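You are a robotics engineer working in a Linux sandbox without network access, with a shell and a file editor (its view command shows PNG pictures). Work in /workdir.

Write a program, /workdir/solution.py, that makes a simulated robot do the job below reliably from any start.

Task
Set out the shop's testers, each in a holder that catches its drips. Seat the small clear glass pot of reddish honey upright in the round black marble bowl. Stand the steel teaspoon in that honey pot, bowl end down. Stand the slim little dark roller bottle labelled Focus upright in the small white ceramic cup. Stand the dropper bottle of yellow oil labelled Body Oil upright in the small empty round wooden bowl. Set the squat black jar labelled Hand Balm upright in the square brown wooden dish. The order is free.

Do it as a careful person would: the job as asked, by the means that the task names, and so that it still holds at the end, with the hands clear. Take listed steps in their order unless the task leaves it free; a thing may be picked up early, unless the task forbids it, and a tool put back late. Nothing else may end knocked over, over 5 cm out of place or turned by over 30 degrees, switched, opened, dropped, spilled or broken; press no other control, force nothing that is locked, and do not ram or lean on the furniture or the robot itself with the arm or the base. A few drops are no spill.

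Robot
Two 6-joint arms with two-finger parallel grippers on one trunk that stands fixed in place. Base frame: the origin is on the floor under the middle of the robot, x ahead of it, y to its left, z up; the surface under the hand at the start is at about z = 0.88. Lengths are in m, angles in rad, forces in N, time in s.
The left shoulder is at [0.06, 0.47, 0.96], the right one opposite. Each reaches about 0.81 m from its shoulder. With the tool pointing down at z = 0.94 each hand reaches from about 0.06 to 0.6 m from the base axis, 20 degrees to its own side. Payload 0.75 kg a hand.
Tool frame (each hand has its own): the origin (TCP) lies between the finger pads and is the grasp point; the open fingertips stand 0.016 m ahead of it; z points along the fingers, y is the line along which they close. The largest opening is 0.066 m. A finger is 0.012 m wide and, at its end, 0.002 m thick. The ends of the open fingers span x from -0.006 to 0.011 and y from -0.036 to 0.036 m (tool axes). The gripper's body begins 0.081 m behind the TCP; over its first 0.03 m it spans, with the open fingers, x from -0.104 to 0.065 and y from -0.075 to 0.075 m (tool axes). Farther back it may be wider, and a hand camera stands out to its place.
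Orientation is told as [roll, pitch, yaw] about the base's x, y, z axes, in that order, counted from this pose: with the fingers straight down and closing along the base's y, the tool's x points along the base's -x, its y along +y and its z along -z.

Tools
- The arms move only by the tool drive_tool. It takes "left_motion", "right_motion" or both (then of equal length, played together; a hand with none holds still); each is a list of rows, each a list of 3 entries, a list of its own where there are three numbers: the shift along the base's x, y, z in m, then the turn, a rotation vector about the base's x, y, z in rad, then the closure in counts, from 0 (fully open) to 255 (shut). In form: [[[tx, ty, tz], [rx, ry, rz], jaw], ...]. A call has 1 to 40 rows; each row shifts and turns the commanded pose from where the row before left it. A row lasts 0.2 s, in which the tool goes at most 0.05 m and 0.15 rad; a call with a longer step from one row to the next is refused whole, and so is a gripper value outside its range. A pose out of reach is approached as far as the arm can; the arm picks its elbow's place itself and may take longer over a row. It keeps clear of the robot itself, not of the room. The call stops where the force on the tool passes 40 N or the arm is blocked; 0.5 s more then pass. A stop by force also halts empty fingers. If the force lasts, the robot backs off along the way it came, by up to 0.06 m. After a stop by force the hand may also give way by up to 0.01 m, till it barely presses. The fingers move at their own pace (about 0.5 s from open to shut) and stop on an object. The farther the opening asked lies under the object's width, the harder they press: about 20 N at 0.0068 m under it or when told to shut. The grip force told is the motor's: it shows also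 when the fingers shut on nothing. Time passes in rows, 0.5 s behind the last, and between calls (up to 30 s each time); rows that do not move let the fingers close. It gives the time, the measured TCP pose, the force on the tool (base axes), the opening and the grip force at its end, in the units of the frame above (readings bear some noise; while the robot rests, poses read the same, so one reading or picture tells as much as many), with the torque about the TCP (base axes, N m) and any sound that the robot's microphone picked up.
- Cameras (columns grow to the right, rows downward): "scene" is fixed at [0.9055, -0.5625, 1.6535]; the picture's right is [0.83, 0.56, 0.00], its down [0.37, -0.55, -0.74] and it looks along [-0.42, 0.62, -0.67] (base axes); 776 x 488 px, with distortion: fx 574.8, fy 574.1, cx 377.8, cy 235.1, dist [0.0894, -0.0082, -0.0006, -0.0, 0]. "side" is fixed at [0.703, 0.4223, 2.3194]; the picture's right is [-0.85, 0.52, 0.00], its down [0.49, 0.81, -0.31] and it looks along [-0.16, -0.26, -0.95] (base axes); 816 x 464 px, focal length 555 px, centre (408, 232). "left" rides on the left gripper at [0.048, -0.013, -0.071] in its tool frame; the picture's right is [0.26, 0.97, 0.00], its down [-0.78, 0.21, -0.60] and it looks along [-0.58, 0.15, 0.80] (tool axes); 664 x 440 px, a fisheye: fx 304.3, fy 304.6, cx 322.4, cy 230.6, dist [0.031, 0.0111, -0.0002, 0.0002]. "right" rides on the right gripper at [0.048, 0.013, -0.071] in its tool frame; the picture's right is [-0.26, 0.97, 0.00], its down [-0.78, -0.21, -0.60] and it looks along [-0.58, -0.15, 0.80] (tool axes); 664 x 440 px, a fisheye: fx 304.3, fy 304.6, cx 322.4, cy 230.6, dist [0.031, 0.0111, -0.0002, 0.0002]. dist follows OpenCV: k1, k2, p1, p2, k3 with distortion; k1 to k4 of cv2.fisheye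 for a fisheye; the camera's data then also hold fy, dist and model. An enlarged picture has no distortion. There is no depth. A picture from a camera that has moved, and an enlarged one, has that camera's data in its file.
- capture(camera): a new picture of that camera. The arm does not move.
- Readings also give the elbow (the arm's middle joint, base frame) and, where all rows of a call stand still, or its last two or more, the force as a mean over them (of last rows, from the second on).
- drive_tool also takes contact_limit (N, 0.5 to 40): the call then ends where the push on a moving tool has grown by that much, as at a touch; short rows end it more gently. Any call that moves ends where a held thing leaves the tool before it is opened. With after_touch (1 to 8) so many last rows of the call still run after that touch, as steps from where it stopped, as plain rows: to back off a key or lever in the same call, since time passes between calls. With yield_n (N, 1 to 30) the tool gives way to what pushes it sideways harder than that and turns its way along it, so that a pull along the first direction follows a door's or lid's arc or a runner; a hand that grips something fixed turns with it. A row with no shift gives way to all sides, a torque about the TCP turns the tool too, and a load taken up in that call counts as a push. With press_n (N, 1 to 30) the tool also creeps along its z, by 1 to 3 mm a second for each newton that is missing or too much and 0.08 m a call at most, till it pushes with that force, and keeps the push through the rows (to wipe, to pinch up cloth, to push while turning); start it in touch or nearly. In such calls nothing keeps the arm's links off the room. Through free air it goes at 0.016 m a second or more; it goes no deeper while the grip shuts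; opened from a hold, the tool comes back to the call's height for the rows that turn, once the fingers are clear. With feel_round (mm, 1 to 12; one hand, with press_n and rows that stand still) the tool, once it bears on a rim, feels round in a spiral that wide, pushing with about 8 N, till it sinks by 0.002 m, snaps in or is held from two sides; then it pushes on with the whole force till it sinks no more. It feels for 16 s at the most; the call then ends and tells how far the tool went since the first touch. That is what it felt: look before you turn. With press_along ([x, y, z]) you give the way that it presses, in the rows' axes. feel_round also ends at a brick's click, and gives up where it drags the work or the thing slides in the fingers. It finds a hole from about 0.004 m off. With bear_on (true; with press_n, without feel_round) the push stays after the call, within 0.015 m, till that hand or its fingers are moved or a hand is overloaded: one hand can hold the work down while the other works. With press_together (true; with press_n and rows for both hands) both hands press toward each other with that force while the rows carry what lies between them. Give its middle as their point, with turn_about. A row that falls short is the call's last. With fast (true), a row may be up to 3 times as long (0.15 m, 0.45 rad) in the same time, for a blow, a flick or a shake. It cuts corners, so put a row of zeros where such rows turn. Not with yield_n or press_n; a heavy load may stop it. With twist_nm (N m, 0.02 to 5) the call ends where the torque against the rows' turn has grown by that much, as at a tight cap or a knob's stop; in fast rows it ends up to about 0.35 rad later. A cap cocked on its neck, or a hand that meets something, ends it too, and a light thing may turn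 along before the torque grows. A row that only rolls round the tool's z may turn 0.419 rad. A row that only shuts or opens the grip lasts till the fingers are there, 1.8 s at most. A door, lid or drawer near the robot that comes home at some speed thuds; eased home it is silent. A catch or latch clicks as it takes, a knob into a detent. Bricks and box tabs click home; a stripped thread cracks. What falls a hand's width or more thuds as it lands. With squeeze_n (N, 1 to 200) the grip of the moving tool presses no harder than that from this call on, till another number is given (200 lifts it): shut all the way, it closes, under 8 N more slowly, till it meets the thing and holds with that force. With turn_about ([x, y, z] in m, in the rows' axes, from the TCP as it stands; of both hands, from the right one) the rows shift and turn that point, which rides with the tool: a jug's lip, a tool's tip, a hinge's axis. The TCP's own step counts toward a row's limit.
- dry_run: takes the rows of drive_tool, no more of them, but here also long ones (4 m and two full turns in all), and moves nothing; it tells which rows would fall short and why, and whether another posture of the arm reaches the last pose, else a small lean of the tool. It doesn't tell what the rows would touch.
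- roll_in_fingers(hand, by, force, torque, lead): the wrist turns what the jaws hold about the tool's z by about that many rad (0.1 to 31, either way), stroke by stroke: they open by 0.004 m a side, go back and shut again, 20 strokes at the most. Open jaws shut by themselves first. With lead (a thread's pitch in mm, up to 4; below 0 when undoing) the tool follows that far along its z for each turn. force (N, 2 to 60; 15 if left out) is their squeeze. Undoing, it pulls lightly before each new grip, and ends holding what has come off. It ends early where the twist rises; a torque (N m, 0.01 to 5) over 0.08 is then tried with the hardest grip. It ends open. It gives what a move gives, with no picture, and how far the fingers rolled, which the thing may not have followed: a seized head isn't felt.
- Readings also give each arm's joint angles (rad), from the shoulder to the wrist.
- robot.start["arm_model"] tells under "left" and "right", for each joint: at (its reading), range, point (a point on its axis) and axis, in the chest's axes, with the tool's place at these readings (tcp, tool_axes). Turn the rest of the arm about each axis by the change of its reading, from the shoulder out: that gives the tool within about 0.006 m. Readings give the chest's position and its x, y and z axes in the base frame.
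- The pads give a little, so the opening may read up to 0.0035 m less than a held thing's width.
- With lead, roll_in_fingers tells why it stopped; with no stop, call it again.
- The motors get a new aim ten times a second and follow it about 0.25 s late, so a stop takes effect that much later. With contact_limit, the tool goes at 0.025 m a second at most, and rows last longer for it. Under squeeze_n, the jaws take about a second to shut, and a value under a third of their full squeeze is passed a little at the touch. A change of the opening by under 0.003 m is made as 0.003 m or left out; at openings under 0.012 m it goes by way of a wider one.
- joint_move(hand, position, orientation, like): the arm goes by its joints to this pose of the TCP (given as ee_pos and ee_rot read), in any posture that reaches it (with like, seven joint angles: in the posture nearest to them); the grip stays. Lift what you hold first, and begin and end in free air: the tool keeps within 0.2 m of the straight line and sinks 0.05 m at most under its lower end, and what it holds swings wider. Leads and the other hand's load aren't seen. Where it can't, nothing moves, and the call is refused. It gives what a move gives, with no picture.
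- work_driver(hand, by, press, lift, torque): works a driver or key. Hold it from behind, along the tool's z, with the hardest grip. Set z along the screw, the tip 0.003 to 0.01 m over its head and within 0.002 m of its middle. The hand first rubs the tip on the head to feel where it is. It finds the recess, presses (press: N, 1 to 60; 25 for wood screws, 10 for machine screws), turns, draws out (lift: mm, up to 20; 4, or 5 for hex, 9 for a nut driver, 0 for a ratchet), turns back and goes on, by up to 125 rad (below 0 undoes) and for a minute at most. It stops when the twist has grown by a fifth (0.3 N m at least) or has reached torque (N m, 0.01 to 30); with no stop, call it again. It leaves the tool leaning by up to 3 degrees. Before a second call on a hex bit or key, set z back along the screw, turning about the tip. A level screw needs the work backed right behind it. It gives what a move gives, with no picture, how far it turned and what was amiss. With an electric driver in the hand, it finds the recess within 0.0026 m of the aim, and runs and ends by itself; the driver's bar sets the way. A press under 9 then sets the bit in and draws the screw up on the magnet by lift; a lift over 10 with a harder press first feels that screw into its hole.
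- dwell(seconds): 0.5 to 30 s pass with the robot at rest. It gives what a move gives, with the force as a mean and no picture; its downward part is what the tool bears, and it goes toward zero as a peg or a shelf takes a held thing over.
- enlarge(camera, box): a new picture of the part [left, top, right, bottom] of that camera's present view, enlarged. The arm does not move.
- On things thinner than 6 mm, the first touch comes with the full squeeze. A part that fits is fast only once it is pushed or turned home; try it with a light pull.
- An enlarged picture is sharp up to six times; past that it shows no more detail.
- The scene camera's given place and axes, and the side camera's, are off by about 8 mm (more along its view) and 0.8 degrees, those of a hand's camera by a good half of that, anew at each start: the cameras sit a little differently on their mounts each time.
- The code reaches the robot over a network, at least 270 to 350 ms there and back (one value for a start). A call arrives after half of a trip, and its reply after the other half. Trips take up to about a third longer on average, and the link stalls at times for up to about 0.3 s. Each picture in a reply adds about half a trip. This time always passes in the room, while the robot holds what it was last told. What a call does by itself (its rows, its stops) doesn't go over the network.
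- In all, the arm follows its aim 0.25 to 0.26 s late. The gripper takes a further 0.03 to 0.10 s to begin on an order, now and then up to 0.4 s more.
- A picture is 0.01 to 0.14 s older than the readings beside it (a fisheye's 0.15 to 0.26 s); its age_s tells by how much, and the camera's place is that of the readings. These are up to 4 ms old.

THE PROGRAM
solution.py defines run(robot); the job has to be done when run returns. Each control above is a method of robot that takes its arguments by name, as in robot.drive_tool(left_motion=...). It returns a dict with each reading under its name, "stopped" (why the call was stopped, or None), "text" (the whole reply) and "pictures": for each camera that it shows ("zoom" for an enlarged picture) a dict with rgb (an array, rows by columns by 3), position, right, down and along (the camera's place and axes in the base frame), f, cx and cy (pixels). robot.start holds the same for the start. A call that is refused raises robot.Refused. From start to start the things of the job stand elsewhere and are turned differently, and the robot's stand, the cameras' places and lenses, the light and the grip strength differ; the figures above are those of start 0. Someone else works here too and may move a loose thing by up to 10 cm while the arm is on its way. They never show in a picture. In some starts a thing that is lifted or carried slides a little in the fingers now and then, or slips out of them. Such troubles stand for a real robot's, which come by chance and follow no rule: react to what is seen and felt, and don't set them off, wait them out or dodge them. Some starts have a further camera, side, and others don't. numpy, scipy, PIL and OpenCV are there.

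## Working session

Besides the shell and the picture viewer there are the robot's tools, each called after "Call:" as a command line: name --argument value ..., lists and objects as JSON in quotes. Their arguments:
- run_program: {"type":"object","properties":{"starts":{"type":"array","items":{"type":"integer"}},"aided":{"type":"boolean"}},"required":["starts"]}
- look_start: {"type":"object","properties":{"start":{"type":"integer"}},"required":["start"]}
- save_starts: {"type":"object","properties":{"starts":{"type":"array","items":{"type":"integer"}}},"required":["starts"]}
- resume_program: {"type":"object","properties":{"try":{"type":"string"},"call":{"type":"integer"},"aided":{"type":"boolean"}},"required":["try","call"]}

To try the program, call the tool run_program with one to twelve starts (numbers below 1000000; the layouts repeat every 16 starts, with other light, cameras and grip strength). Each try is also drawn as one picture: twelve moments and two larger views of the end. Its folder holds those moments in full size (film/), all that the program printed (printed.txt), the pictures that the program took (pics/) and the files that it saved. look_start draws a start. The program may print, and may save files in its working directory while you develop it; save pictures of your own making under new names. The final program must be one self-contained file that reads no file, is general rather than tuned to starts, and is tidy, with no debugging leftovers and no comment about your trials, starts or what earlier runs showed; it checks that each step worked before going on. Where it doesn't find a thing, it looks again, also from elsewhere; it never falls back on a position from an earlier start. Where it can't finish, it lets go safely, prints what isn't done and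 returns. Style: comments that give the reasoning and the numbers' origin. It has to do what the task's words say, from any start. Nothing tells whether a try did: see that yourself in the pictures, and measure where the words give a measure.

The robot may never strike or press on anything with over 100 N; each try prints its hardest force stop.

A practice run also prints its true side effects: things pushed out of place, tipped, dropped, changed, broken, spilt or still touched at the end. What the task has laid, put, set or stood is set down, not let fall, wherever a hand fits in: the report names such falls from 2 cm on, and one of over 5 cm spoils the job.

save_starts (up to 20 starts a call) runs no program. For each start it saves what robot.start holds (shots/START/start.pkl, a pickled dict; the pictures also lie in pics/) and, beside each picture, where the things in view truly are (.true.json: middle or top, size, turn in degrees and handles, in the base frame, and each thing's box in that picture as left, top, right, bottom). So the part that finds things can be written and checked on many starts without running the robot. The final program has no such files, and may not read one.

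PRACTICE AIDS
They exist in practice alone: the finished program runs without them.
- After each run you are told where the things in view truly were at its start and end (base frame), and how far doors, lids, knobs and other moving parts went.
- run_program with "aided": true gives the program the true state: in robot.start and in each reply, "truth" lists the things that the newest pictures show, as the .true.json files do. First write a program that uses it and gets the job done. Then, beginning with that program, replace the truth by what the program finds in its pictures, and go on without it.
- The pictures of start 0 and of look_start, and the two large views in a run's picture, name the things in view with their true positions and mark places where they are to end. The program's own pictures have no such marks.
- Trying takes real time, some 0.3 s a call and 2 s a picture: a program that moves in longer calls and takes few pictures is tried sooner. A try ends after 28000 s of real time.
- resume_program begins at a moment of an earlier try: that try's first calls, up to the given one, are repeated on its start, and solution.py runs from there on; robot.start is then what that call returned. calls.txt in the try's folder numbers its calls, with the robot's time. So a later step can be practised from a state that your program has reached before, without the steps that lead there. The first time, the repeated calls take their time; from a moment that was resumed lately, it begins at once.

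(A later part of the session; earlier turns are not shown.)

Call:
run_program --starts '[62,63,64,65,66,67]'

```text
start 62: the program ran to its end; ended at 692 s after 429 calls; force stops 0; side effects: none; picture: runs/017_start62/film.png
truly, at the start (base frame, m): glass honey pot middle [0.36, -0.036, 0.914], turned 90.0 degrees; black marble bowl top [0.493, 0.007, 0.899], turned 95.0 degrees; roller bottle middle [0.33, -0.12, 0.909], turned -90.0 degrees; cup top [0.405, -0.153, 0.885], turned -38.0 degrees; dropper bottle middle [0.34, 0.13, 0.923], turned -90.0 degrees; small bowl top [0.468, 0.225, 0.887], turned 3.0 degrees; hand balm jar middle [0.31, -0.23, 0.899], turned -90.0 degrees; square wooden dish top [0.317, -0.332, 0.886], turned -129.0 degrees; teaspoon middle [0.268, -0.064, 0.887], turned -100.0 degrees; honey pot top [0.36, -0.036, 0.885], turned 90.0 degrees; carved pedestal tray middle [0.811, 0.241, 0.984], turned -120.0 degrees; dropper cap middle [0.34, 0.13, 0.944], turned -90.0 degrees; salve jar lid middle [0.31, -0.23, 0.915], turned -90.0 degrees; small black cap middle [0.33, -0.12, 0.94], turned -90.0 degrees; square wooden dish middle [0.317, -0.332, 0.89], turned -129.0 degrees; white ceramic cup middle [0.405, -0.153, 0.9], turned -38.0 degrees
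truly, at the end (base frame, m): glass honey pot middle [0.491, 0.009, 0.933], turned 93.0 degrees; black marble bowl top [0.493, 0.007, 0.899], turned 95.0 degrees; roller bottle middle [0.406, -0.151, 0.914], turned -101.0 degrees; cup top [0.405, -0.153, 0.885], turned -38.0 degrees; dropper bottle middle [0.466, 0.226, 0.93], turned -71.0 degrees; small bowl top [0.468, 0.225, 0.887], turned 3.0 degrees; hand balm jar middle [0.316, -0.332, 0.905], turned -146.0 degrees; square wooden dish top [0.317, -0.332, 0.886], turned -129.0 degrees; teaspoon middle [0.502, 0.028, 0.959], turned -125.0 degrees; honey pot top [0.491, 0.009, 0.904], turned 93.0 degrees; carved pedestal tray middle [0.811, 0.241, 0.984], turned -120.0 degrees; salve jar lid middle [0.316, -0.332, 0.921], turned -146.0 degrees; square wooden dish middle [0.317, -0.332, 0.89], turned -129.0 degrees; small black cap middle [0.406, -0.151, 0.945], turned -101.0 degrees; white ceramic cup middle [0.405, -0.153, 0.9], turned -38.0 degrees; dropper cap middle [0.466, 0.226, 0.951], turned -71.0 degrees
All five testers stand in their holders.

start 63: the program ran to its end; ended at 657 s after 430 calls; force stops 0; side effects: none; picture: runs/017_start63/film.png
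truly, at the start (base frame, m): glass honey pot middle [0.343, -0.001, 0.914], turned -123.0 degrees; black marble bowl top [0.557, -0.068, 0.899], turned -83.0 degrees; roller bottle middle [0.38, -0.17, 0.909], turned -90.0 degrees; cup top [0.465, -0.218, 0.885], turned -5.0 degrees; dropper bottle middle [0.39, 0.08, 0.923], turned -90.0 degrees; small bowl top [0.514, 0.135, 0.887], turned 124.0 degrees; hand balm jar middle [0.36, -0.28, 0.899], turned -90.0 degrees; square wooden dish top [0.418, -0.426, 0.886], turned -159.0 degrees; teaspoon middle [0.36, -0.116, 0.887], turned -166.0 degrees; honey pot top [0.343, -0.001, 0.885], turned -123.0 degrees; carved pedestal tray middle [0.861, 0.191, 0.984], turned -120.0 degrees; dropper cap middle [0.39, 0.08, 0.944], turned -90.0 degrees; small black cap middle [0.38, -0.17, 0.94], turned -90.0 degrees; salve jar lid middle [0.36, -0.28, 0.915], turned -90.0 degrees; white ceramic cup middle [0.465, -0.218, 0.9], turned -5.0 degrees; small wooden bowl middle [0.514, 0.135, 0.901], turned 124.0 degrees
truly, at the end (base frame, m): glass honey pot middle [0.555, -0.068, 0.933], turned -142.0 degrees; black marble bowl top [0.557, -0.068, 0.899], turned -83.0 degrees; roller bottle middle [0.464, -0.218, 0.914], turned -124.0 degrees; cup top [0.465, -0.218, 0.885], turned -5.0 degrees; dropper bottle middle [0.514, 0.134, 0.93], turned -77.0 degrees; small bowl top [0.514, 0.135, 0.887], turned 124.0 degrees; hand balm jar middle [0.416, -0.427, 0.905], turned -115.0 degrees; square wooden dish top [0.418, -0.426, 0.886], turned -159.0 degrees; teaspoon middle [0.566, -0.051, 0.959], turned -128.0 degrees; honey pot top [0.555, -0.068, 0.904], turned -142.0 degrees; carved pedestal tray middle [0.861, 0.191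, 0.984], turned -120.0 degrees; small black cap middle [0.464, -0.218, 0.945], turned -124.0 degrees; white ceramic cup middle [0.465, -0.218, 0.9], turned -5.0 degrees; salve jar lid middle [0.416, -0.427, 0.921], turned -115.0 degrees; dropper cap middle [0.514, 0.134, 0.951], turned -77.0 degrees; square wooden dish middle [0.418, -0.426, 0.89], turned -159.0 degrees
All five testers stand in their holders.

start 64: the program ran to its end; ended at 731 s after 456 calls; force stops 0; side effects: none; picture: runs/017_start64/film.png
truly, at the start (base frame, m): glass honey pot middle [0.294, 0.081, 0.914], turned 113.0 degrees; black marble bowl top [0.483, 0.052, 0.899], turned -2.0 degrees; roller bottle middle [0.33, -0.07, 0.909], turned -90.0 degrees; cup top [0.508, -0.086, 0.885], turned 55.0 degrees; dropper bottle middle [0.34, 0.18, 0.923], turned -90.0 degrees; small bowl top [0.465, 0.222, 0.887], turned -1.0 degrees; hand balm jar middle [0.31, -0.18, 0.899], turned -90.0 degrees; square wooden dish top [0.45, -0.262, 0.886], turned 95.0 degrees; teaspoon middle [0.37, -0.016, 0.887], turned 92.0 degrees; honey pot top [0.294, 0.081, 0.885], turned 113.0 degrees; carved pedestal tray middle [0.811, 0.291, 0.984], turned -120.0 degrees; dropper cap middle [0.34, 0.18, 0.944], turned -90.0 degrees; small black cap middle [0.33, -0.07, 0.94], turned -90.0 degrees; salve jar lid middle [0.31, -0.18, 0.915], turned -90.0 degrees; small wooden bowl middle [0.465, 0.222, 0.901], turned -1.0 degrees; square wooden dish middle [0.45, -0.262, 0.89], turned 95.0 degrees
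truly, at the end (base frame, m): glass honey pot middle [0.48, 0.055, 0.933], turned 105.0 degrees; black marble bowl top [0.483, 0.052, 0.899], turned -2.0 degrees; roller bottle middle [0.507, -0.085, 0.914], turned -110.0 degrees; cup top [0.508, -0.086, 0.885], turned 55.0 degrees; dropper bottle middle [0.464, 0.221, 0.93], turned -75.0 degrees; small bowl top [0.465, 0.221, 0.887], turned -1.0 degrees; hand balm jar middle [0.45, -0.262, 0.905], turned -112.0 degrees; square wooden dish top [0.45, -0.262, 0.886], turned 95.0 degrees; teaspoon middle [0.493, 0.071, 0.959], turned -130.0 degrees; honey pot top [0.48, 0.055, 0.904], turned 105.0 degrees; carved pedestal tray middle [0.811, 0.291, 0.984], turned -120.0 degrees; dropper cap middle [0.464, 0.221, 0.951], turned -75.0 degrees; salve jar lid middle [0.45, -0.262, 0.921], turned -112.0 degrees; square wooden dish middle [0.45, -0.262, 0.89], turned 95.0 degrees; small wooden bowl middle [0.465, 0.221, 0.901], turned -1.0 degrees; small black cap middle [0.507, -0.085, 0.945], turned -110.0 degrees
All five testers stand in their holders.

start 65: the program ran to its end; ended at 695 s after 434 calls; force stops 0; side effects: none; picture: runs/017_start65/film.png
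truly, at the start (base frame, m): glass honey pot middle [0.413, 0.142, 0.914], turned 8.0 degrees; black marble bowl top [0.612, 0.137, 0.899], turned -161.0 degrees; roller bottle middle [0.43, -0.02, 0.909], turned -90.0 degrees; cup top [0.574, -0.057, 0.885], turned 36.0 degrees; dropper bottle middle [0.44, 0.23, 0.923], turned -90.0 degrees; small bowl top [0.56, 0.323, 0.887], turned -18.0 degrees; hand balm jar middle [0.41, -0.13, 0.899], turned -90.0 degrees; square wooden dish top [0.424, -0.221, 0.886], turned -29.0 degrees; teaspoon middle [0.367, -0.01, 0.887], turned -87.0 degrees; honey pot top [0.413, 0.142, 0.885], turned 8.0 degrees; carved pedestal tray middle [0.911, 0.341, 0.984], turned -120.0 degrees; salve jar lid middle [0.41, -0.13, 0.915], turned -90.0 degrees; small black cap middle [0.43, -0.02, 0.94], turned -90.0 degrees; dropper cap middle [0.44, 0.23, 0.944], turned -90.0 degrees; square wooden dish middle [0.424, -0.221, 0.89], turned -29.0 degrees; white ceramic cup middle [0.574, -0.057, 0.9], turned 36.0 degrees
truly, at the end (base frame, m): glass honey pot middle [0.61, 0.136, 0.933], turned -11.0 degrees; black marble bowl top [0.612, 0.137, 0.899], turned -161.0 degrees; roller bottle middle [0.573, -0.055, 0.914], turned -92.0 degrees; cup top [0.573, -0.057, 0.885], turned 35.0 degrees; dropper bottle middle [0.561, 0.324, 0.93], turned -74.0 degrees; small bowl top [0.56, 0.323, 0.887], turned -18.0 degrees; hand balm jar middle [0.424, -0.221, 0.905], turned -140.0 degrees; square wooden dish top [0.424, -0.221, 0.886], turned -29.0 degrees; teaspoon middle [0.629, 0.127, 0.959], turned 150.0 degrees; honey pot top [0.61, 0.136, 0.904], turned -11.0 degrees; carved pedestal tray middle [0.911, 0.341, 0.984], turned -120.0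 degrees; salve jar lid middle [0.424, -0.221, 0.921], turned -140.0 degrees; square wooden dish middle [0.424, -0.221, 0.89], turned -29.0 degrees
truly, parts that move: kitchen scale tare button slides from 0 (shut) to 2 (open) mm: -0 at the start, -0 to -0 on the way, -0 at the end
All five testers stand in their holders.

start 66: the program ran to its end; ended at 784 s after 473 calls; force stops 0; side effects: none; picture: runs/017_start66/film.png
truly, at the start (base frame, m): glass honey pot middle [0.317, 0.05, 0.914], turned -112.0 degrees; black marble bowl top [0.476, 0.011, 0.899], turned -99.0 degrees; roller bottle middle [0.33, -0.12, 0.909], turned -90.0 degrees; cup top [0.449, -0.163, 0.885], turned 17.0 degrees; dropper bottle middle [0.34, 0.13, 0.923], turned -90.0 degrees; small bowl top [0.444, 0.217, 0.887], turned 35.0 degrees; hand balm jar middle [0.31, -0.23, 0.899], turned -90.0 degrees; square wooden dish top [0.373, -0.374, 0.886], turned -91.0 degrees; teaspoon middle [0.306, -0.065, 0.887], turned 177.0 degrees; honey pot top [0.317, 0.05, 0.885], turned -112.0 degrees; carved pedestal tray middle [0.811, 0.241, 0.984], turned -120.0 degrees; small black cap middle [0.33, -0.12, 0.94], turned -90.0 degrees; dropper cap middle [0.34, 0.13, 0.944], turned -90.0 degrees; salve jar lid middle [0.31, -0.23, 0.915], turned -90.0 degrees; white ceramic cup middle [0.449, -0.163, 0.9], turned 17.0 degrees; black marble bowl middle [0.476, 0.011, 0.902], turned -99.0 degrees
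truly, at the end (base frame, m): glass honey pot middle [0.477, 0.01, 0.933], turned -129.0 degrees; black marble bowl top [0.476, 0.011, 0.899], turned -99.0 degrees; roller bottle middle [0.451, -0.163, 0.914], turned -117.0 degrees; cup top [0.449, -0.163, 0.885], turned 17.0 degrees; dropper bottle middle [0.442, 0.217, 0.93], turned -72.0 degrees; small bowl top [0.444, 0.217, 0.887], turned 35.0 degrees; hand balm jar middle [0.372, -0.374, 0.905], turned -116.0 degrees; square wooden dish top [0.373, -0.374, 0.886], turned -91.0 degrees; teaspoon middle [0.497, 0.017, 0.959], turned -167.0 degrees; honey pot top [0.477, 0.01, 0.904], turned -129.0 degrees; carved pedestal tray middle [0.811, 0.241, 0.984], turned -120.0 degrees; dropper cap middle [0.442, 0.217, 0.951], turned -72.0 degrees; salve jar lid middle [0.372, -0.374, 0.921], turned -116.0 degrees; small black cap middle [0.451, -0.163, 0.945], turned -117.0 degrees; square wooden dish middle [0.373, -0.374, 0.89], turned -91.0 degrees; small wooden bowl middle [0.444, 0.217, 0.901], turned 35.0 degrees
Looking again: the right hand was stopped: stopped in row 12 (right hand): the held thing left the tool; the commanded pose is now the measured one.
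All five testers stand in their holders.

start 67: the program ran to its end; ended at 660 s after 423 calls; force stops 0; side effects: none; picture: runs/017_start67/film.png
truly, at the start (base frame, m): glass honey pot middle [0.334, -0.022, 0.914], turned 86.0 degrees; black marble bowl top [0.512, -0.008, 0.899], turned -10.0 degrees; roller bottle middle [0.33, -0.17, 0.909], turned -90.0 degrees; cup top [0.455, -0.22, 0.885], turned 152.0 degrees; dropper bottle middle [0.34, 0.08, 0.923], turned -90.0 degrees; small bowl top [0.429, 0.17, 0.887], turned -83.0 degrees; hand balm jar middle [0.31, -0.28, 0.899], turned -90.0 degrees; square wooden dish top [0.482, -0.333, 0.886], turned -104.0 degrees; teaspoon middle [0.316, -0.111, 0.887], turned 161.0 degrees; honey pot top [0.334, -0.022, 0.885], turned 86.0 degrees; carved pedestal tray middle [0.811, 0.191, 0.984], turned -120.0 degrees; dropper cap middle [0.34, 0.08, 0.944], turned -90.0 degrees; small black cap middle [0.33, -0.17, 0.94], turned -90.0 degrees; salve jar lid middle [0.31, -0.28, 0.915], turned -90.0 degrees; small wooden bowl middle [0.429, 0.17, 0.901], turned -83.0 degrees; white ceramic cup middle [0.455, -0.22, 0.9], turned 152.0 degrees
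truly, at the end (base frame, m): glass honey pot middle [0.512, -0.007, 0.933], turned 73.0 degrees; black marble bowl top [0.512, -0.008, 0.899], turned -10.0 degrees; roller bottle middle [0.455, -0.22, 0.914], turned -125.0 degrees; cup top [0.455, -0.22, 0.885], turned 152.0 degrees; dropper bottle middle [0.428, 0.17, 0.93], turned -74.0 degrees; small bowl top [0.429, 0.17, 0.887], turned -83.0 degrees; hand balm jar middle [0.482, -0.332, 0.905], turned -109.0 degrees; square wooden dish top [0.482, -0.333, 0.886], turned -104.0 degrees; teaspoon middle [0.528, 0.006, 0.959], turned -139.0 degrees; honey pot top [0.512, -0.007, 0.904], turned 73.0 degrees; carved pedestal tray middle [0.811, 0.191, 0.984], turned -120.0 degrees; dropper cap middle [0.428, 0.17, 0.951], turned -74.0 degrees; small black cap middle [0.455, -0.22, 0.945], turned -125.0 degrees; small wooden bowl middle [0.429, 0.17, 0.901], turned -83.0 degrees; white ceramic cup middle [0.455, -0.22, 0.9], turned 152.0 degrees; salve jar lid middle [0.482, -0.332, 0.921], turned -109.0 degrees
All five testers stand in their holders.
```

View /workdir/runs/017_start66/film.png

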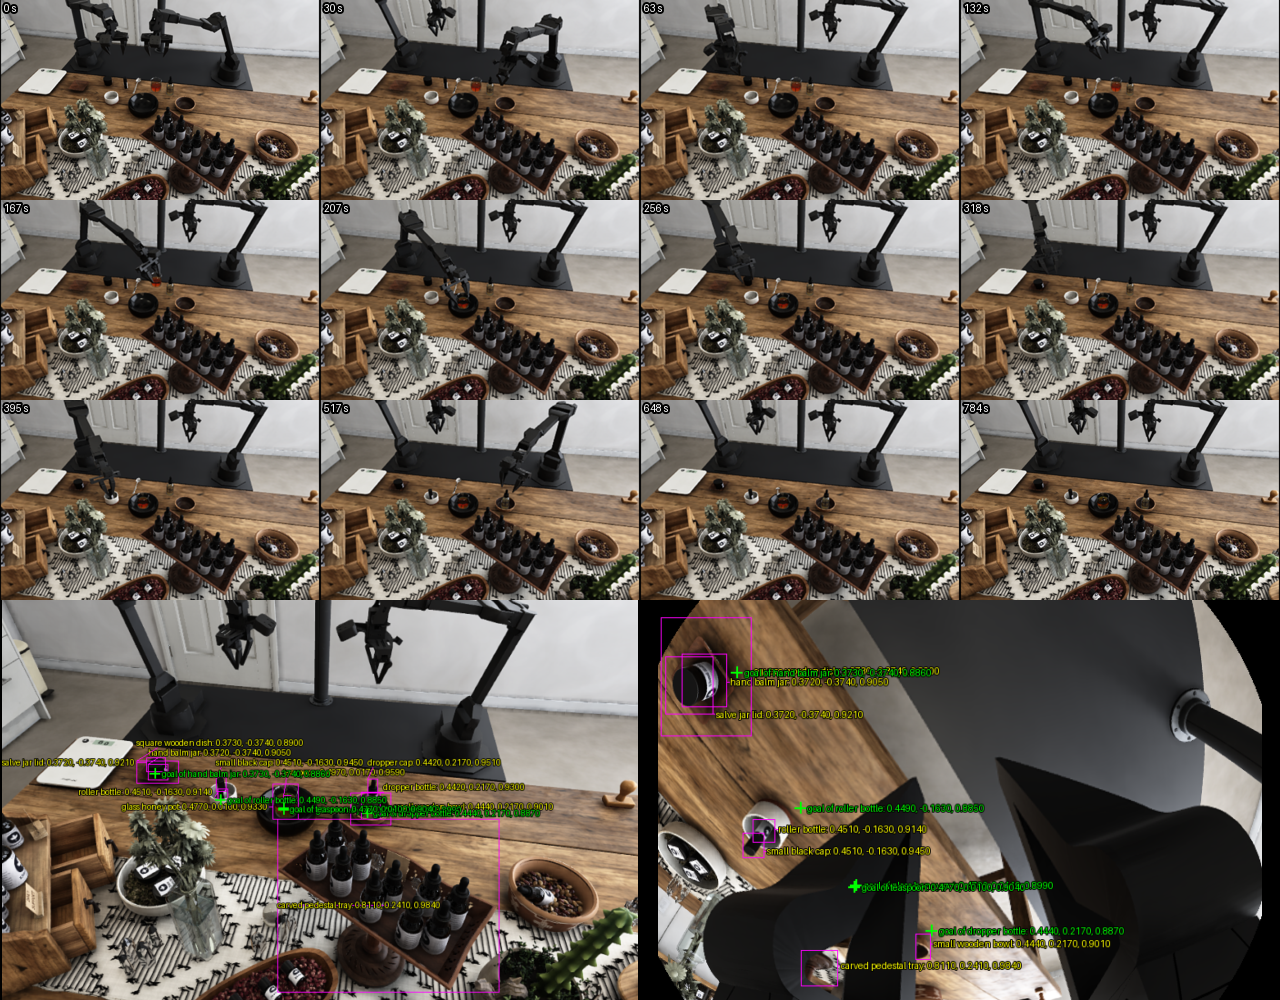

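```bash
cd /workdir && cat runs/017_start66/printed.txt && grep -n -i -E "stopped|left the" runs/017_start66/calls.txt | head; head -5 runs/017_start66/calls.txt | cut -c1-250; ls runs/017_start66/pics | wc -l
```

```text
Looking again: the right hand was stopped: stopped in row 12 (right hand): the held thing left the tool; the commanded pose is now the measured one.
All five testers stand in their holders.
1 4.2 s drive_tool
2 8.4 s drive_tool
3 8.8 s enlarge
4 9.4 s enlarge
5 9.9 s enlarge
434
```

```bash
cd /workdir && awk '$2>545 && $2<680' runs/017_start66/calls.txt | tr '\n' ';' | cut -c1-3000; echo; ls runs/017_start66/pics | tail -150 | tr '\n' ' '
```

```text
332 546.5 s drive_tool;333 548.0 s drive_tool;334 549.5 s drive_tool;335 551.3 s drive_tool;336 551.7 s capture;337 552.6 s enlarge;338 553.2 s enlarge;339 556.3 s drive_tool;340 557.7 s drive_tool;341 558.1 s capture;342 559.0 s enlarge;343 559.5 s enlarge;344 562.6 s drive_tool;345 564.0 s drive_tool;346 565.5 s drive_tool;347 565.9 s capture;348 566.7 s enlarge;349 567.2 s enlarge;350 569.8 s drive_tool;351 571.5 s drive_tool;352 572.9 s drive_tool;353 574.8 s drive_tool;354 576.7 s drive_tool;355 577.1 s capture;356 577.8 s enlarge;357 578.4 s enlarge;358 581.1 s drive_tool;359 582.6 s drive_tool;360 583.0 s capture;361 583.7 s enlarge;362 584.2 s enlarge;363 587.4 s drive_tool;364 589.0 s drive_tool;365 591.3 s drive_tool;366 593.0 s drive_tool;367 593.3 s capture;368 594.1 s enlarge;369 594.7 s enlarge;370 597.1 s drive_tool;371 600.4 s drive_tool;372 601.9 s drive_tool;373 604.7 s drive_tool;374 606.0 s drive_tool;375 607.3 s drive_tool;376 610.2 s drive_tool;377 612.6 s drive_tool;378 614.9 s drive_tool;379 615.3 s enlarge;380 615.9 s enlarge;381 616.4 s enlarge;382 617.0 s enlarge;383 617.6 s enlarge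;384 618.1 s enlarge;385 620.0 s enlarge;386 620.5 s enlarge;387 648.4 s drive_tool;388 649.7 s drive_tool;389 652.4 s drive_tool;390 654.9 s drive_tool;391 657.3 s drive_tool;392 657.7 s capture;393 658.7 s enlarge;394 659.2 s enlarge;395 662.2 s drive_tool;396 663.7 s drive_tool;397 665.2 s drive_tool;398 665.5 s capture;399 666.5 s enlarge;400 667.0 s enlarge;401 670.0 s drive_tool;402 672.1 s drive_tool;403 673.4 s drive_tool;404 673.7 s capture;405 674.5 s enlarge;406 675.1 s enlarge;407 678.3 s drive_tool;408 679.8 s drive_tool;

331_zoom.json 331_zoom.png 335_left.json 335_left.png 336_zoom.json 336_zoom.png 337_zoom.json 337_zoom.png 355_left.json 355_left.png 356_zoom.json 356_zoom.png 357_zoom.json 357_zoom.png 367_right.json 367_right.png 368_zoom.json 368_zoom.png 369_zoom.json 369_zoom.png 375_right.json 375_right.png 376_zoom.json 376_zoom.png 377_zoom.json 377_zoom.png 380_right.json 380_right.png 381_zoom.json 381_zoom.png 382_zoom.json 382_zoom.png 386_right.json 386_right.png 387_zoom.json 387_zoom.png 388_zoom.json 388_zoom.png 395_right.json 395_right.png 396_zoom.json 396_zoom.png 397_zoom.json 397_zoom.png 400_right.json 400_right.png 401_zoom.json 401_zoom.png 402_zoom.json 402_zoom.png 407_right.json 407_right.png 408_zoom.json 408_zoom.png 409_zoom.json 409_zoom.png 420_zoom.json 420_zoom.png 421_zoom.json 421_zoom.png 422_zoom.json 422_zoom.png 423_zoom.json 423_zoom.png 424_zoom.json 424_zoom.png 425_zoom.json 425_zoom.png 426_zoom.json 426_zoom.png 427_zoom.json 427_zoom.png 434_right.json 434_right.png 435_zoom.json 435_zoom.png 436_zoom.json 436_zoom.png 440_right.json 440_right.png 441_zoom.json 441_zoom.png 442_zoom.json 442_zoom.png 446_right.json 446_right.png 447_zoom.json 447_zoom.png 448_zoom.json 448_zoom.png 451_right.json 451_right.png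 452_zoom.json 452_zoom.png 453_zoom.json 453_zoom.png 457_right.json 457_right.png 458_zoom.json 458_zoom.png 459_zoom.json 459_zoom.png 464_right.json 464_right.png 465_zoom.json 465_zoom.png 466_zoom.json 466_zoom.png 471_right.json 471_right.png 472_zoom.json 472_zoom.png 473_zoom.json 473_zoom.png 478_right.json 478_right.png 479_zoom.json 479_zoom.png 480_zoom.json 480_zoom.png 484_right.json 484_right.png 485_zoom.json 485_zoom.png 486_zoom.json 486_zoom.png 489_right.json 489_right.png 490_zoom.json 490_zoom.png 491_zoom.json 491_zoom.png 505_right.json 505_right.png 506_zoom.json 506_zoom.png 508_zoom.json 508_zoom.png 513_zoom.json 513_zoom.png 514_zoom.json 514_zoom.png 515_zoom.json 515_zoom.png 516_zoom.json 516_zoom.png 517_zoom.json 517_zoom.png 518_zoom.json 518_zoom.png 
```

```bash
cd /workdir && sed -n 1230,1752p solution.py
```

```text
    def __init__(self, robot):
        self.robot = robot
        self.arms = [Arm(side, robot.start) for side in SIDES]
        self.fixed = {name: View(picture, given_pose(picture))
                      for name, picture in robot.start["pictures"].items() if name not in SIDES}
        self.map = None

    def send(self, arm, rows):
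        for index in range(0, len(rows), 40):
            try:
                reply = self.robot.drive_tool(**{arm.side + "_motion": rows[index:index + 40]})
            except self.robot.Refused as refusal:
                raise Trouble(f"a move was refused: {refusal}") from refusal
            for each in self.arms:
                each.take_readings(reply)
            if reply["stopped"]:
                raise Trouble(f"the {arm.side} hand was stopped: {reply['stopped']}")

    def set_jaws(self, arm, opening, step=FULL_OPENING):
        """Changes the opening by `step` a row, and waits till the fingers are there."""
        count = int(abs(opening - arm.opening) / step) + 1
        jaws = [int(np.clip(round(255 * (1 - width / FULL_OPENING)), 0, 255))
                for width in np.linspace(arm.opening, opening, count + 1)[1:]]
        arm.jaw = jaws[-1]
        self.send(arm, [[[0, 0, 0], [0, 0, 0], jaw] for jaw in jaws + [arm.jaw] * 2])

    def drive(self, arm, way, step):
        """Moves the hand through some aims, in rows of at most `step`.

        The rows are counted from where the hand is, so each call makes up for what the last fell
        short.  Before a joint turns back, its command first crosses the play.
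        """
        start = joints = arm.joints(arm.read)
        strain = arm.strain
        commands = [arm.command(joints, strain)]
        for aim in way:
            wanted = arm.joints_to_read(aim)
            needed = np.where(np.abs(wanted - joints) > 0.1 * DEG, np.sign(wanted - joints), strain)
            if np.abs((needed - strain) * PLAY).max() > 0.3 * DEG:
                commands.append(arm.command(joints, needed))
            joints, strain = wanted, needed
            commands.append(arm.command(joints, strain))
        rows = []
        for last, command in zip(commands, commands[1:]):
            shift = command[:3, 3] - last[:3, 3]
            spin = Rotation.from_matrix(command[:3, :3] @ last[:3, :3].T).as_rotvec()
            count = int(max(np.linalg.norm(shift), np.linalg.norm(spin) / 4) / step) + 1
            rows += [[(shift / count).tolist(), (spin / count).tolist(), arm.jaw]] * count
        self.send(arm, rows + [[[0, 0, 0], [0, 0, 0], arm.jaw]])
        reached = arm.joints(arm.read)
        stuck = np.abs(reached - start) < 0.1 * DEG
        arm.strain = np.clip(strain + stuck * (joints - reached) / PLAY, -1, 1)

    def follow(self, arm, way, step):
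        """Follows a route in parts, so that errors do not add up; its first aim is the rise."""
        for part in np.split(way, range(1, len(way), 7)):
            self.drive(arm, part, step)

    def glide(self, arm, goal, stride=15 * MM, tolerance=1.2 * MM):
        """Goes straight to an aim, slowly and in short calls."""
        count = int(np.linalg.norm(goal[:3] - arm.aim[:3]) / stride) + 1
        for aim in np.linspace(arm.aim, goal, count + 1)[1:]:
            self.drive(arm, [aim], 8 * MM)
        for _ in range(3):
            # The height matters least, and a small change of it is the hardest to make.
            if np.linalg.norm((goal - arm.aim)[:3] * [1, 1, 0.4]) < tolerance:
                break
            self.drive(arm, [goal], 8 * MM)

    def touch_down(self, arm, aim, beyond):
        """Sinks by 2 mm a step till the load bears on something, at most `beyond` the aim.

        The force readings drown in friction, but the soft arm shows a touch by staying behind its
        command.  Friction alone can hold it for some 6 mm, so an early stop has to last longer.
        """
        behind = 0
        while (behind < (4 if arm.aim[2] < aim[2] + 2 * MM else 10) * MM
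               and arm.aim[2] > aim[2] - beyond):
            wanted = arm.aim[2] - 2 * MM
            self.drive(arm, [at_height(aim, wanted)], 8 * MM)
            behind = max(behind + arm.aim[2] - wanted, 0)
        # Left pressing, the hand would sink into the holder as soon as the jaws let go.
        self.send(arm, [[[0, 0, behind], [0, 0, 0], arm.jaw]] + [[[0, 0, 0], [0, 0, 0], arm.jaw]])

    def fly(self, arm, listed):
        """Goes straight from one aim high over the table to another."""
        self.drive(arm, np.linspace(arm.aim, own_aim(arm, listed), 8)[1:], 30 * MM)

    def capture(self, arm):
        return self.robot.capture(camera=arm.side)["pictures"][arm.side]

    def overflight(self, rise):
        """Each hand's pictures from the survey aims; the arms begin and end parked."""
        pictures = []
        for arm in self.arms:
            for listed in SURVEY_AIMS:
                self.fly(arm, raised(listed, rise))
                pictures.append((arm, self.capture(arm)))
            self.fly(arm, PARKING_AIM)
        return pictures

    def zoom(self, name, points):
        """A fixed camera's enlarged view of some points, in a list; none if it cannot see them."""
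        whole = self.fixed[name]
        pixels = np.clip(whole.project(points), 0, whole.size)
        box = np.r_[pixels.min(0), pixels.max(0)].astype(int)
        if (box[2:] - box[:2]).min() < 24:
            return []
        picture = self.robot.enlarge(camera=name, box=box.tolist())["pictures"]["zoom"]
        return [View(picture, whole.camera, [piece for arm in self.arms for piece in arm.pieces()])]

    def zooms(self, points):
        return [view for name in self.fixed for view in self.zoom(name, points)]

    def tiles(self, name):
        """The work area in three enlarged views."""
        edges = np.linspace(*WORK_AREA[2:], 4)
        return [view for ys in zip(edges, edges[1:])
                for view in self.zoom(name, grid(WORK_AREA[:2], ys, [TABLE_Z]))]

    def placed(self, arm, picture):
        """A hand camera's view, placed by the arm's model and then by the table's grain."""
        tool = arm.trim @ arm.modelled(given_pose(picture) @ inverse(arm.given_mount))
        view = View(picture, tool @ arm.mount,
                    [apply(tool, finger) for finger in hand_parts(arm.opening)[:2]])
        self.map.locate([view], 0.25 * DEG, 1.5 * MM)
        return view

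    def hand_view(self, arm):
        """A fresh view from the hand, which also tells where the hand truly is."""
        picture = self.capture(arm)
        arm.read = given_pose(picture) @ inverse(arm.given_mount)
        view = self.placed(arm, picture)
        arm.trim = view.camera @ inverse(arm.modelled(arm.read) @ arm.mount)
        return view

    def calibrate(self):
        """Calibrates arms and cameras on the table's grain; returns the hands' views of it."""
        for arm in self.arms:
            self.fly(arm, PARKING_AIM)
        tiles = self.tiles("scene")
        self.map = TableMap(tiles)
        pictures, shots = [], []
        for rise in (0, 25 * MM, 50 * MM):
            for arm, picture in self.overflight(rise):
                pictures.append((arm, picture))
                view = View(picture, given_pose(picture))
                if matches := self.map.locate([view], 3 * DEG, 10 * MM):
                    shots.append((arm, view, *matches))
            if all(sum(shot[0] is arm for shot in shots) >= 3 for arm in self.arms):
                break
        else:
            raise Trouble("the hand cameras cannot make out the table")
        scene = fit_calibration(self.arms, self.fixed["scene"].camera, shots)
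        for view in [self.fixed["scene"], *tiles]:
            view.camera = scene
        self.map = TableMap(tiles)
        if "side" in self.fixed:
            above = self.tiles("side")
            if above and self.map.locate(above, 0.8 * DEG, 8 * MM):
                self.fixed["side"].camera = above[0].camera
                self.map = TableMap(tiles + above)
            else:
                del self.fixed["side"]
        return [self.placed(arm, picture) for arm, picture in pictures]


# ---------------------------------------------------------------------------------------------
# Keeping track of the things
# ---------------------------------------------------------------------------------------------

# Levels of a match's quality: an empty place gives under GONE and a likeness under FOUND.  A thing
# that has shifted by part of its width may still give nearly CLEAR at its old place.
GONE, FOUND, CLEAR = 0.2, 0.35, 0.8
NEAR = 0.13                               # someone may move a thing by up to 0.1 m


class Stock:
    def __init__(self):
        self.things = {name: Thing(name) for name in SHAPES}

    def known(self, but=None):
        return [t for t in self.things.values() if t.frame is not None and t is not but]

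    def lost(self):
        return [thing for thing in self.things.values() if thing.lost]

    def holder(self, thing):
        return self.things[ERRANDS[thing.name].holder]

    def finder(self, thing, views):
        return Finder(thing.shape, views, self.known(thing))

    def is_set(self, name):
        """Whether a tester is seen in its holder: the spoon leaning, the others upright."""
        thing = self.things[name]
        return thing.seated and not thing.lost and (name == "spoon" or ERRANDS[name].upright(thing))

    def undone(self):
        """The open errands; a tester that has fallen into its holder has yet to be set down."""
        return [name for name in ERRANDS if self.things[name].fell or not self.is_set(name)]

    def places(self, thing, radius):
        """A test for places within a radius of a thing's last one, but not deep inside a vessel."""
        vessels = pillars(t for t in self.known(thing) if t.shape.floor and not t.lost)

        def allows(points):
            free = side_gaps(points, vessels).min(1, initial=1) > -15 * MM
            if thing.frame is None:
                return free
            return free & (np.linalg.norm(points[:, :2] - thing.frame[:2, 3], axis=1) < radius)

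        return allows

    def move(self, thing, frame):
        """Gives a thing that has been moved its new pose; what stands in it goes along."""
        shift = pose(place=frame[:3, 3] - thing.frame[:3, 3])
        thing.frame = frame
        for name, errand in ERRANDS.items():
            if errand.holder == thing.name and self.things[name].seated:
                self.move(self.things[name], shift @ self.things[name].frame)

    def update(self, views, wanted, held=None):
        """Measures the wanted things again; returns those at rest that have been moved."""
        moved = []
        for thing in self.known(held):
            finder = self.finder(thing, views)
            if thing.lost or finder.share_seen(thing.frame) < 0.5:
                continue
            frame = finder.fit_resting(thing.frame, 6 * MM)
            quality = finder.quality(frame)
            if quality < (FOUND if thing.seated else CLEAR):
                merit, elsewhere = finder.search(views, thing.shape.rests, self.places(thing, NEAR))
                if merit > max(FOUND, quality + 0.1):
                    self.move(thing, elsewhere)
                    thing.seated = False
                    moved.append(thing)
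                    continue
            if thing in wanted:
                thing.lost = quality < GONE
                thing.frame = frame if quality > FOUND else thing.frame
        return moved

    def find(self, thing, views, rough_views, radius=NEAR):
        """Searches for a thing on the table and, if it has been handled, in its holder."""
        finder = self.finder(thing, views)
        holder = self.holder(thing) if thing.handled and not self.holder(thing).lost else None
        found = [(FOUND, None, False)]
        if holder and thing.name != "spoon":
            frame = finder.fit_resting(pose(place=holder.floor_middle), 16 * MM)
            found.append((finder.quality(frame), frame, True))
        if max(found, key=first)[0] < CLEAR:
            rests = thing.shape.rests[:1] if thing.frame is None else thing.shape.rests
            merit, frame = finder.search(rough_views, rests, self.places(thing, radius))
            found.append((merit, frame, False))
            if holder and GONE < merit < CLEAR:
                merit, frame = finder.search_propped(frame)
                found.append((merit - 0.15, frame, False))     # more freedom fits noise better
            if holder:
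                # Steel behind glass shows faintly.  An upright bottle, seen from one side, is much
                # like one that leans that way.
                quality, frame = finder.search_toppled(holder, ERRANDS[thing.name])
                found.append((quality + (0.15 if thing.name == "spoon" else -0.1), frame, True))
        _, frame, seated = max(found, key=first)
        thing.lost = frame is None
        if not thing.lost:
            thing.frame, thing.seated = frame, seated


# ---------------------------------------------------------------------------------------------
# The job
# ---------------------------------------------------------------------------------------------

CRUISING_Z = TABLE_Z + 0.145              # over the tallest tester standing in its holder
DESCENT = 30 * MM                         # the most that a hand sinks between two looks
SHUT = 0.5 * MM                           # empty jaws read 0, the spoon's thin way reads 1.8 mm
TRIES = 6                                 # for each tester


class Job:
    def __init__(self, robot):
        self.rig = Rig(robot)
        self.stock = Stock()
        self.tries = dict.fromkeys(ERRANDS, 0)
        self.plan = None                      # of the errand in hand
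        self.held = None                      # the thing in the hand
        self.arm = None                       # the arm that holds it
        self.grip = None                      # its pose in the tool frame
        self.grip_seen = True                 # the last pictures bore that pose out
        self.putting_back = False             # it is on its way back to the table

    # ----- getting about and looking

    def travel(self, arm, goal):
        """Takes the empty hand to an aim, over everything on the table."""
        hand = np.vstack([filled(part) for part in hand_parts(FULL_OPENING)])
        _, way = route(arm, arm.aim, goal, self.stock.known(), 25 * MM, hand)
        self.rig.follow(arm, way, 30 * MM)

    def park(self, arms):
        for arm in arms:
            aim = own_aim(arm, PARKING_AIM)
            if np.linalg.norm(aim[:3] - arm.aim[:3]) > 40 * MM:
                self.travel(arm, aim)

    def close_views(self, thing):
        return self.rig.zooms(thing.frame[:3, 3] + block((-80, 80), (-80, 80), (0, 130)))

    def survey(self, hand_views=()):
        """Looks at everything with the arms out of the way, and searches for what is missing."""
        self.park(self.rig.arms)
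        tiles = [view for name in self.rig.fixed for view in self.rig.tiles(name)]
        views = [*tiles, *hand_views]
        self.stock.update(views, self.stock.known())
        for thing in self.stock.lost():
            close = self.close_views(self.stock.holder(thing)) if thing.handled else []
            self.stock.find(thing, views + close, tiles)
        if self.stock.lost():
            # The hands look from elsewhere, high enough to clear the spoon standing in the pot.
            views = tiles + [self.rig.placed(*shot) for shot in self.rig.overflight(30 * MM)]
            for thing in self.stock.lost():
                self.stock.find(thing, views, views, np.inf)

    def watch(self, arm, *wanted):
        """Measures the hand, its load and the wanted things; returns those that have been moved."""
        around = block((-110, 110), (-110, 110), (0, 60))
        places = np.vstack([thing.frame[:3, 3] + around for thing in self.stock.known()])
        views = [self.rig.hand_view(arm), *self.rig.zooms(places)]
        if self.held:
            self.check_grip(views)
        return self.stock.update(views, wanted, self.held)

    def check_grip(self, views):
        thing, tool = self.held, self.arm.tool
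        if self.arm.opening < SHUT:
            raise Trouble(f"the {thing.shape.title} has slipped out")
        thing.frame = tool @ self.grip
        # Behind the pot's glass and honey, the spoon's outline cannot be trusted.
        pot = self.stock.things["pot"]
        if thing.name != "spoon" or gap(thing.points, pillars([pot])) > 0:
            finder = self.stock.finder(thing, views)
            thing.frame = finder.fit_held(thing.frame, tool)
            self.grip = inverse(tool) @ thing.frame
            # Mirror steel before a busy ground scores as little as 0.2, a wrong pose about 0.1.
            self.grip_seen = (finder.edge_scores(thing.frame[None], 1)[0] > 0.14
                              and self.arm.opening > ERRANDS[thing.name].width / 2)

    def require(self, *things):
        for thing in things:
            if thing.lost:
                raise Trouble(f"the {thing.shape.title} is not to be seen")

    def planner(self, thing):
        self.require(thing, self.plan.target)
        return Planner(thing, self.stock.things, self.plan)

    # ----- the steps of an errand

    def approach(self, arm, thing, aim):
        """Lowers the open fingers round a thing, making sure on the way that nothing has moved."""
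        self.rig.set_jaws(arm, self.plan.opening)
        lowest = thing.top + 30 * MM
        heights = np.linspace(lowest, max(lowest, CRUISING_Z), 12)
        start = max([z for z in heights if arm.slack(at_height(aim, z)) > LEAST_SLACK] + [lowest])
        self.travel(arm, at_height(aim, start))
        for height in [*np.linspace(start, aim[2], int((start - aim[2]) / DESCENT) + 2)[1:], None]:
            moved = self.watch(arm, thing)
            planner = self.planner(thing)
            if thing in moved or moved and planner.whole_cost(arm, aim) == np.inf:
                raise Trouble(f"the {moved[0].shape.title} has been moved")
            aim = np.r_[planner.pinch_place(), aim[3:]]
            aside = np.linalg.norm((aim - arm.aim)[:2])
            if aside > (4 if height else 2) * MM:
                self.rig.glide(arm, at_height(aim, arm.aim[2]))
            if height:
                self.rig.glide(arm, at_height(aim, height))

    def grasp(self, arm, thing):
        width = ERRANDS[thing.name].width
        # The jaws close slowly, so that the first finger to touch does not knock the thing over.
        # The last step is a long one: near shut, a short one may be left out and the grip is weak.
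        self.rig.set_jaws(arm, max(width - 10 * MM, 14 * MM), 4 * MM)
        self.rig.set_jaws(arm, 0)
        thing.handled = True
        if not max(width - 6 * MM, width / 2) < arm.opening < width + 3 * MM:
            self.release(arm, thing)
            raise Trouble(f"the fingers have missed the {thing.shape.title}")
        self.held, self.arm, self.grip = thing, arm, inverse(arm.tool) @ thing.frame
        self.grip[1, 3] -= apply(self.grip, self.plan.pinch)[1]       # the jaws centre it
        thing.seated = self.putting_back = False

    def lift(self, arm, thing):
        """Lifts the thing just off the table; if it slides, one try is spent on a better grip."""
        pinch = apply(self.grip, self.plan.pinch)
        self.rig.glide(arm, raised(arm.aim, SLIDE + MOVING_GAP), 20 * MM, np.inf)
        self.watch(arm)
        slide = np.linalg.norm(apply(self.grip, self.plan.pinch) - pinch)
        if slide > 8 * MM and self.tries[thing.name] == 1:
            raise Trouble(f"the {thing.shape.title} has slid in the fingers")

    def carry(self, arm, thing):
        """Takes the thing to 10 mm over its target's floor; returns the aim to set it down at."""
        moved, stance = True, None
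        for _ in range(20):
            planner = self.planner(thing)
            if not (self.grip_seen or self.putting_back):
                raise Trouble(f"the {thing.shape.title} does not hang in the fingers as it should")
            if moved or planner.set_down_cost(arm, self.grip, *stance) == np.inf:
                cost, *stance = planner.set_down(arm, self.grip)
                if cost == np.inf:
                    raise Trouble(f"this grip cannot set the {thing.shape.title} down")
            aim = planner.set_down_aim(self.grip, *stance)
            error = arm.aim - aim
            aside = max(np.linalg.norm(error[:2]), 70 * MM * np.abs(error[3:]).max())
            if aside > 20 * MM:
                shortfall, way = planner.carrying_route(arm, arm.aim, aim, self.grip)
                if shortfall > LEAST_SLACK:
                    raise Trouble(f"there is no way to carry the {thing.shape.title}")
                self.rig.follow(arm, way, 20 * MM)
            elif aside > 4 * MM or error[2] > 14 * MM:
                if aside > 4 * MM:
                    self.rig.glide(arm, raised(aim, max(error[2], 10 * MM)))
                # No push makes up for a shortfall here: the thing may have slid onto the floor.
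                self.rig.glide(arm, raised(aim, max(error[2] - DESCENT, 10 * MM)), tolerance=np.inf)
            else:
                return aim
            moved = self.watch(arm, self.plan.target)
        raise Trouble(f"the {thing.shape.title} does not come to rest over its target")

    def set_down(self, arm, thing, aim):
        # Pressed on, the leaning spoon would swing in the fingers and push the pot aside.
        self.rig.touch_down(arm, aim, 0 if self.plan.target.name == "pot" else 8 * MM)
        if arm.opening < SHUT:
            raise Trouble(f"the {thing.shape.title} has slipped out")
        thing.frame, thing.fell = arm.tool @ self.grip, False
        self.release(arm, thing)

    def release(self, arm, thing):
        """Opens the jaws slowly and takes them straight up off the thing."""
        self.rig.set_jaws(arm, self.plan.opening, 4 * MM)
        self.held, thing.lost = None, True
        self.rig.glide(arm, raised(arm.aim, max(thing.top + 15 * MM - arm.aim[2], 0)),
                       tolerance=4 * MM)

    def run_errand(self, thing):
        self.require(thing, self.stock.holder(thing))
        cost, arm, aim, self.plan = best_plan(thing, self.stock.things, self.rig.arms)
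        if cost == np.inf:
            raise Trouble(f"there is no way to take the {thing.shape.title}")
        self.park(other for other in self.rig.arms if other is not arm)
        self.approach(arm, thing, aim)
        self.grasp(arm, thing)
        self.lift(arm, thing)
        self.set_down(arm, thing, self.carry(arm, thing))
        views = [self.rig.hand_view(arm), *self.close_views(self.plan.target)]
        self.stock.update(views, [self.plan.target])
        self.stock.find(thing, views, views)

    def put_back(self):
        """Empties the hand after a trouble: what it still holds is set down on the table."""
        thing, arm = self.held, self.arm
        self.rig.set_jaws(arm, 0)
        if arm.opening < SHUT:
            # It has fallen, and may even stand between the fingers: they leave as if it did.
            thing.frame, thing.fell = arm.tool @ self.grip, True
            thing.frame[2, 3] += self.plan.target.floor_middle[2] - thing.points[:, 2].min()
            self.release(arm, thing)
            return
        self.watch(arm)
        options = [(np.inf, None)]
        for rank, (target, laid) in enumerate(free_spots(thing, self.stock.things)):
            self.plan = self.plan._replace(target=target, laid=laid)
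            cost = self.planner(thing).carrying_cost(arm, arm.aim, self.grip)
            options.append((cost + rank, self.plan))
        cost, plan = min(options, key=first)
        if cost < np.inf and not self.putting_back:
            self.plan, self.putting_back = plan, True
            aim = self.carry(arm, thing)
        else:
            # With no way to a free spot, it is lowered where it is till it rests on something.
            aim = raised(arm.aim, TABLE_Z - thing.points[:, 2].min())
        self.set_down(arm, thing, aim)

    # ----- the whole

    def next_errand(self):
        """The open errand that has failed least.  The spoon, which stands tall, comes last."""
        names = [name for name in self.stock.undone() if self.tries[name] < TRIES]
        return min(names, key=lambda name: (name == "spoon", self.tries[name]), default=None)

    def work(self):
        self.survey(self.rig.calibrate())
        sure = True
        for _ in range(len(ERRANDS) * (TRIES + 1)):
            try:
                if self.held:
                    self.put_back()
                if not sure:
                    self.survey()
                name = self.next_errand()
                if name is None:
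                    return
                self.tries[name] += 1
                sure = False
                self.run_errand(self.stock.things[name])
                # The last errand, like one that has failed, is followed by a look at everything.
                sure = name not in self.stock.undone() and self.next_errand() is not None
            except Trouble as trouble:
                print(f"Looking again: {trouble}.")


def run(robot):
    job = Job(robot)
    try:
        job.work()
    except Trouble as trouble:
        print(f"Giving up: {trouble}.")
    for name in job.stock.undone():
        tester, holder = SHAPES[name].title, SHAPES[ERRANDS[name].holder].title
        state = "has fallen into" if job.stock.is_set(name) else "is not seen standing in"
        print(f"Not done: the {tester} {state} the {holder}.")
    if not job.stock.undone():
        print("All five testers stand in their holders.")
```

```bash
cd /workdir && python - <<'E'
from PIL import Image, ImageDraw
import glob
d='runs/017_start66/pics/'
names=['395_right','400_right','407_right','408_zoom','409_zoom','421_zoom','426_zoom','434_right','457_right']
W,H=480,320
im=Image.new('RGB',(W*3,H*3))
for i,n in enumerate(names):
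    a=Image.open(d+n+'.png').convert('RGB'); a.thumbnail((W,H))
    ImageDraw.Draw(a).text((4,4),n,fill=(255,255,0))
    im.paste(a,((i%3)*W,(i//3)*H))
im.save('v/sh.png')
E
```

```text
(no output)
```

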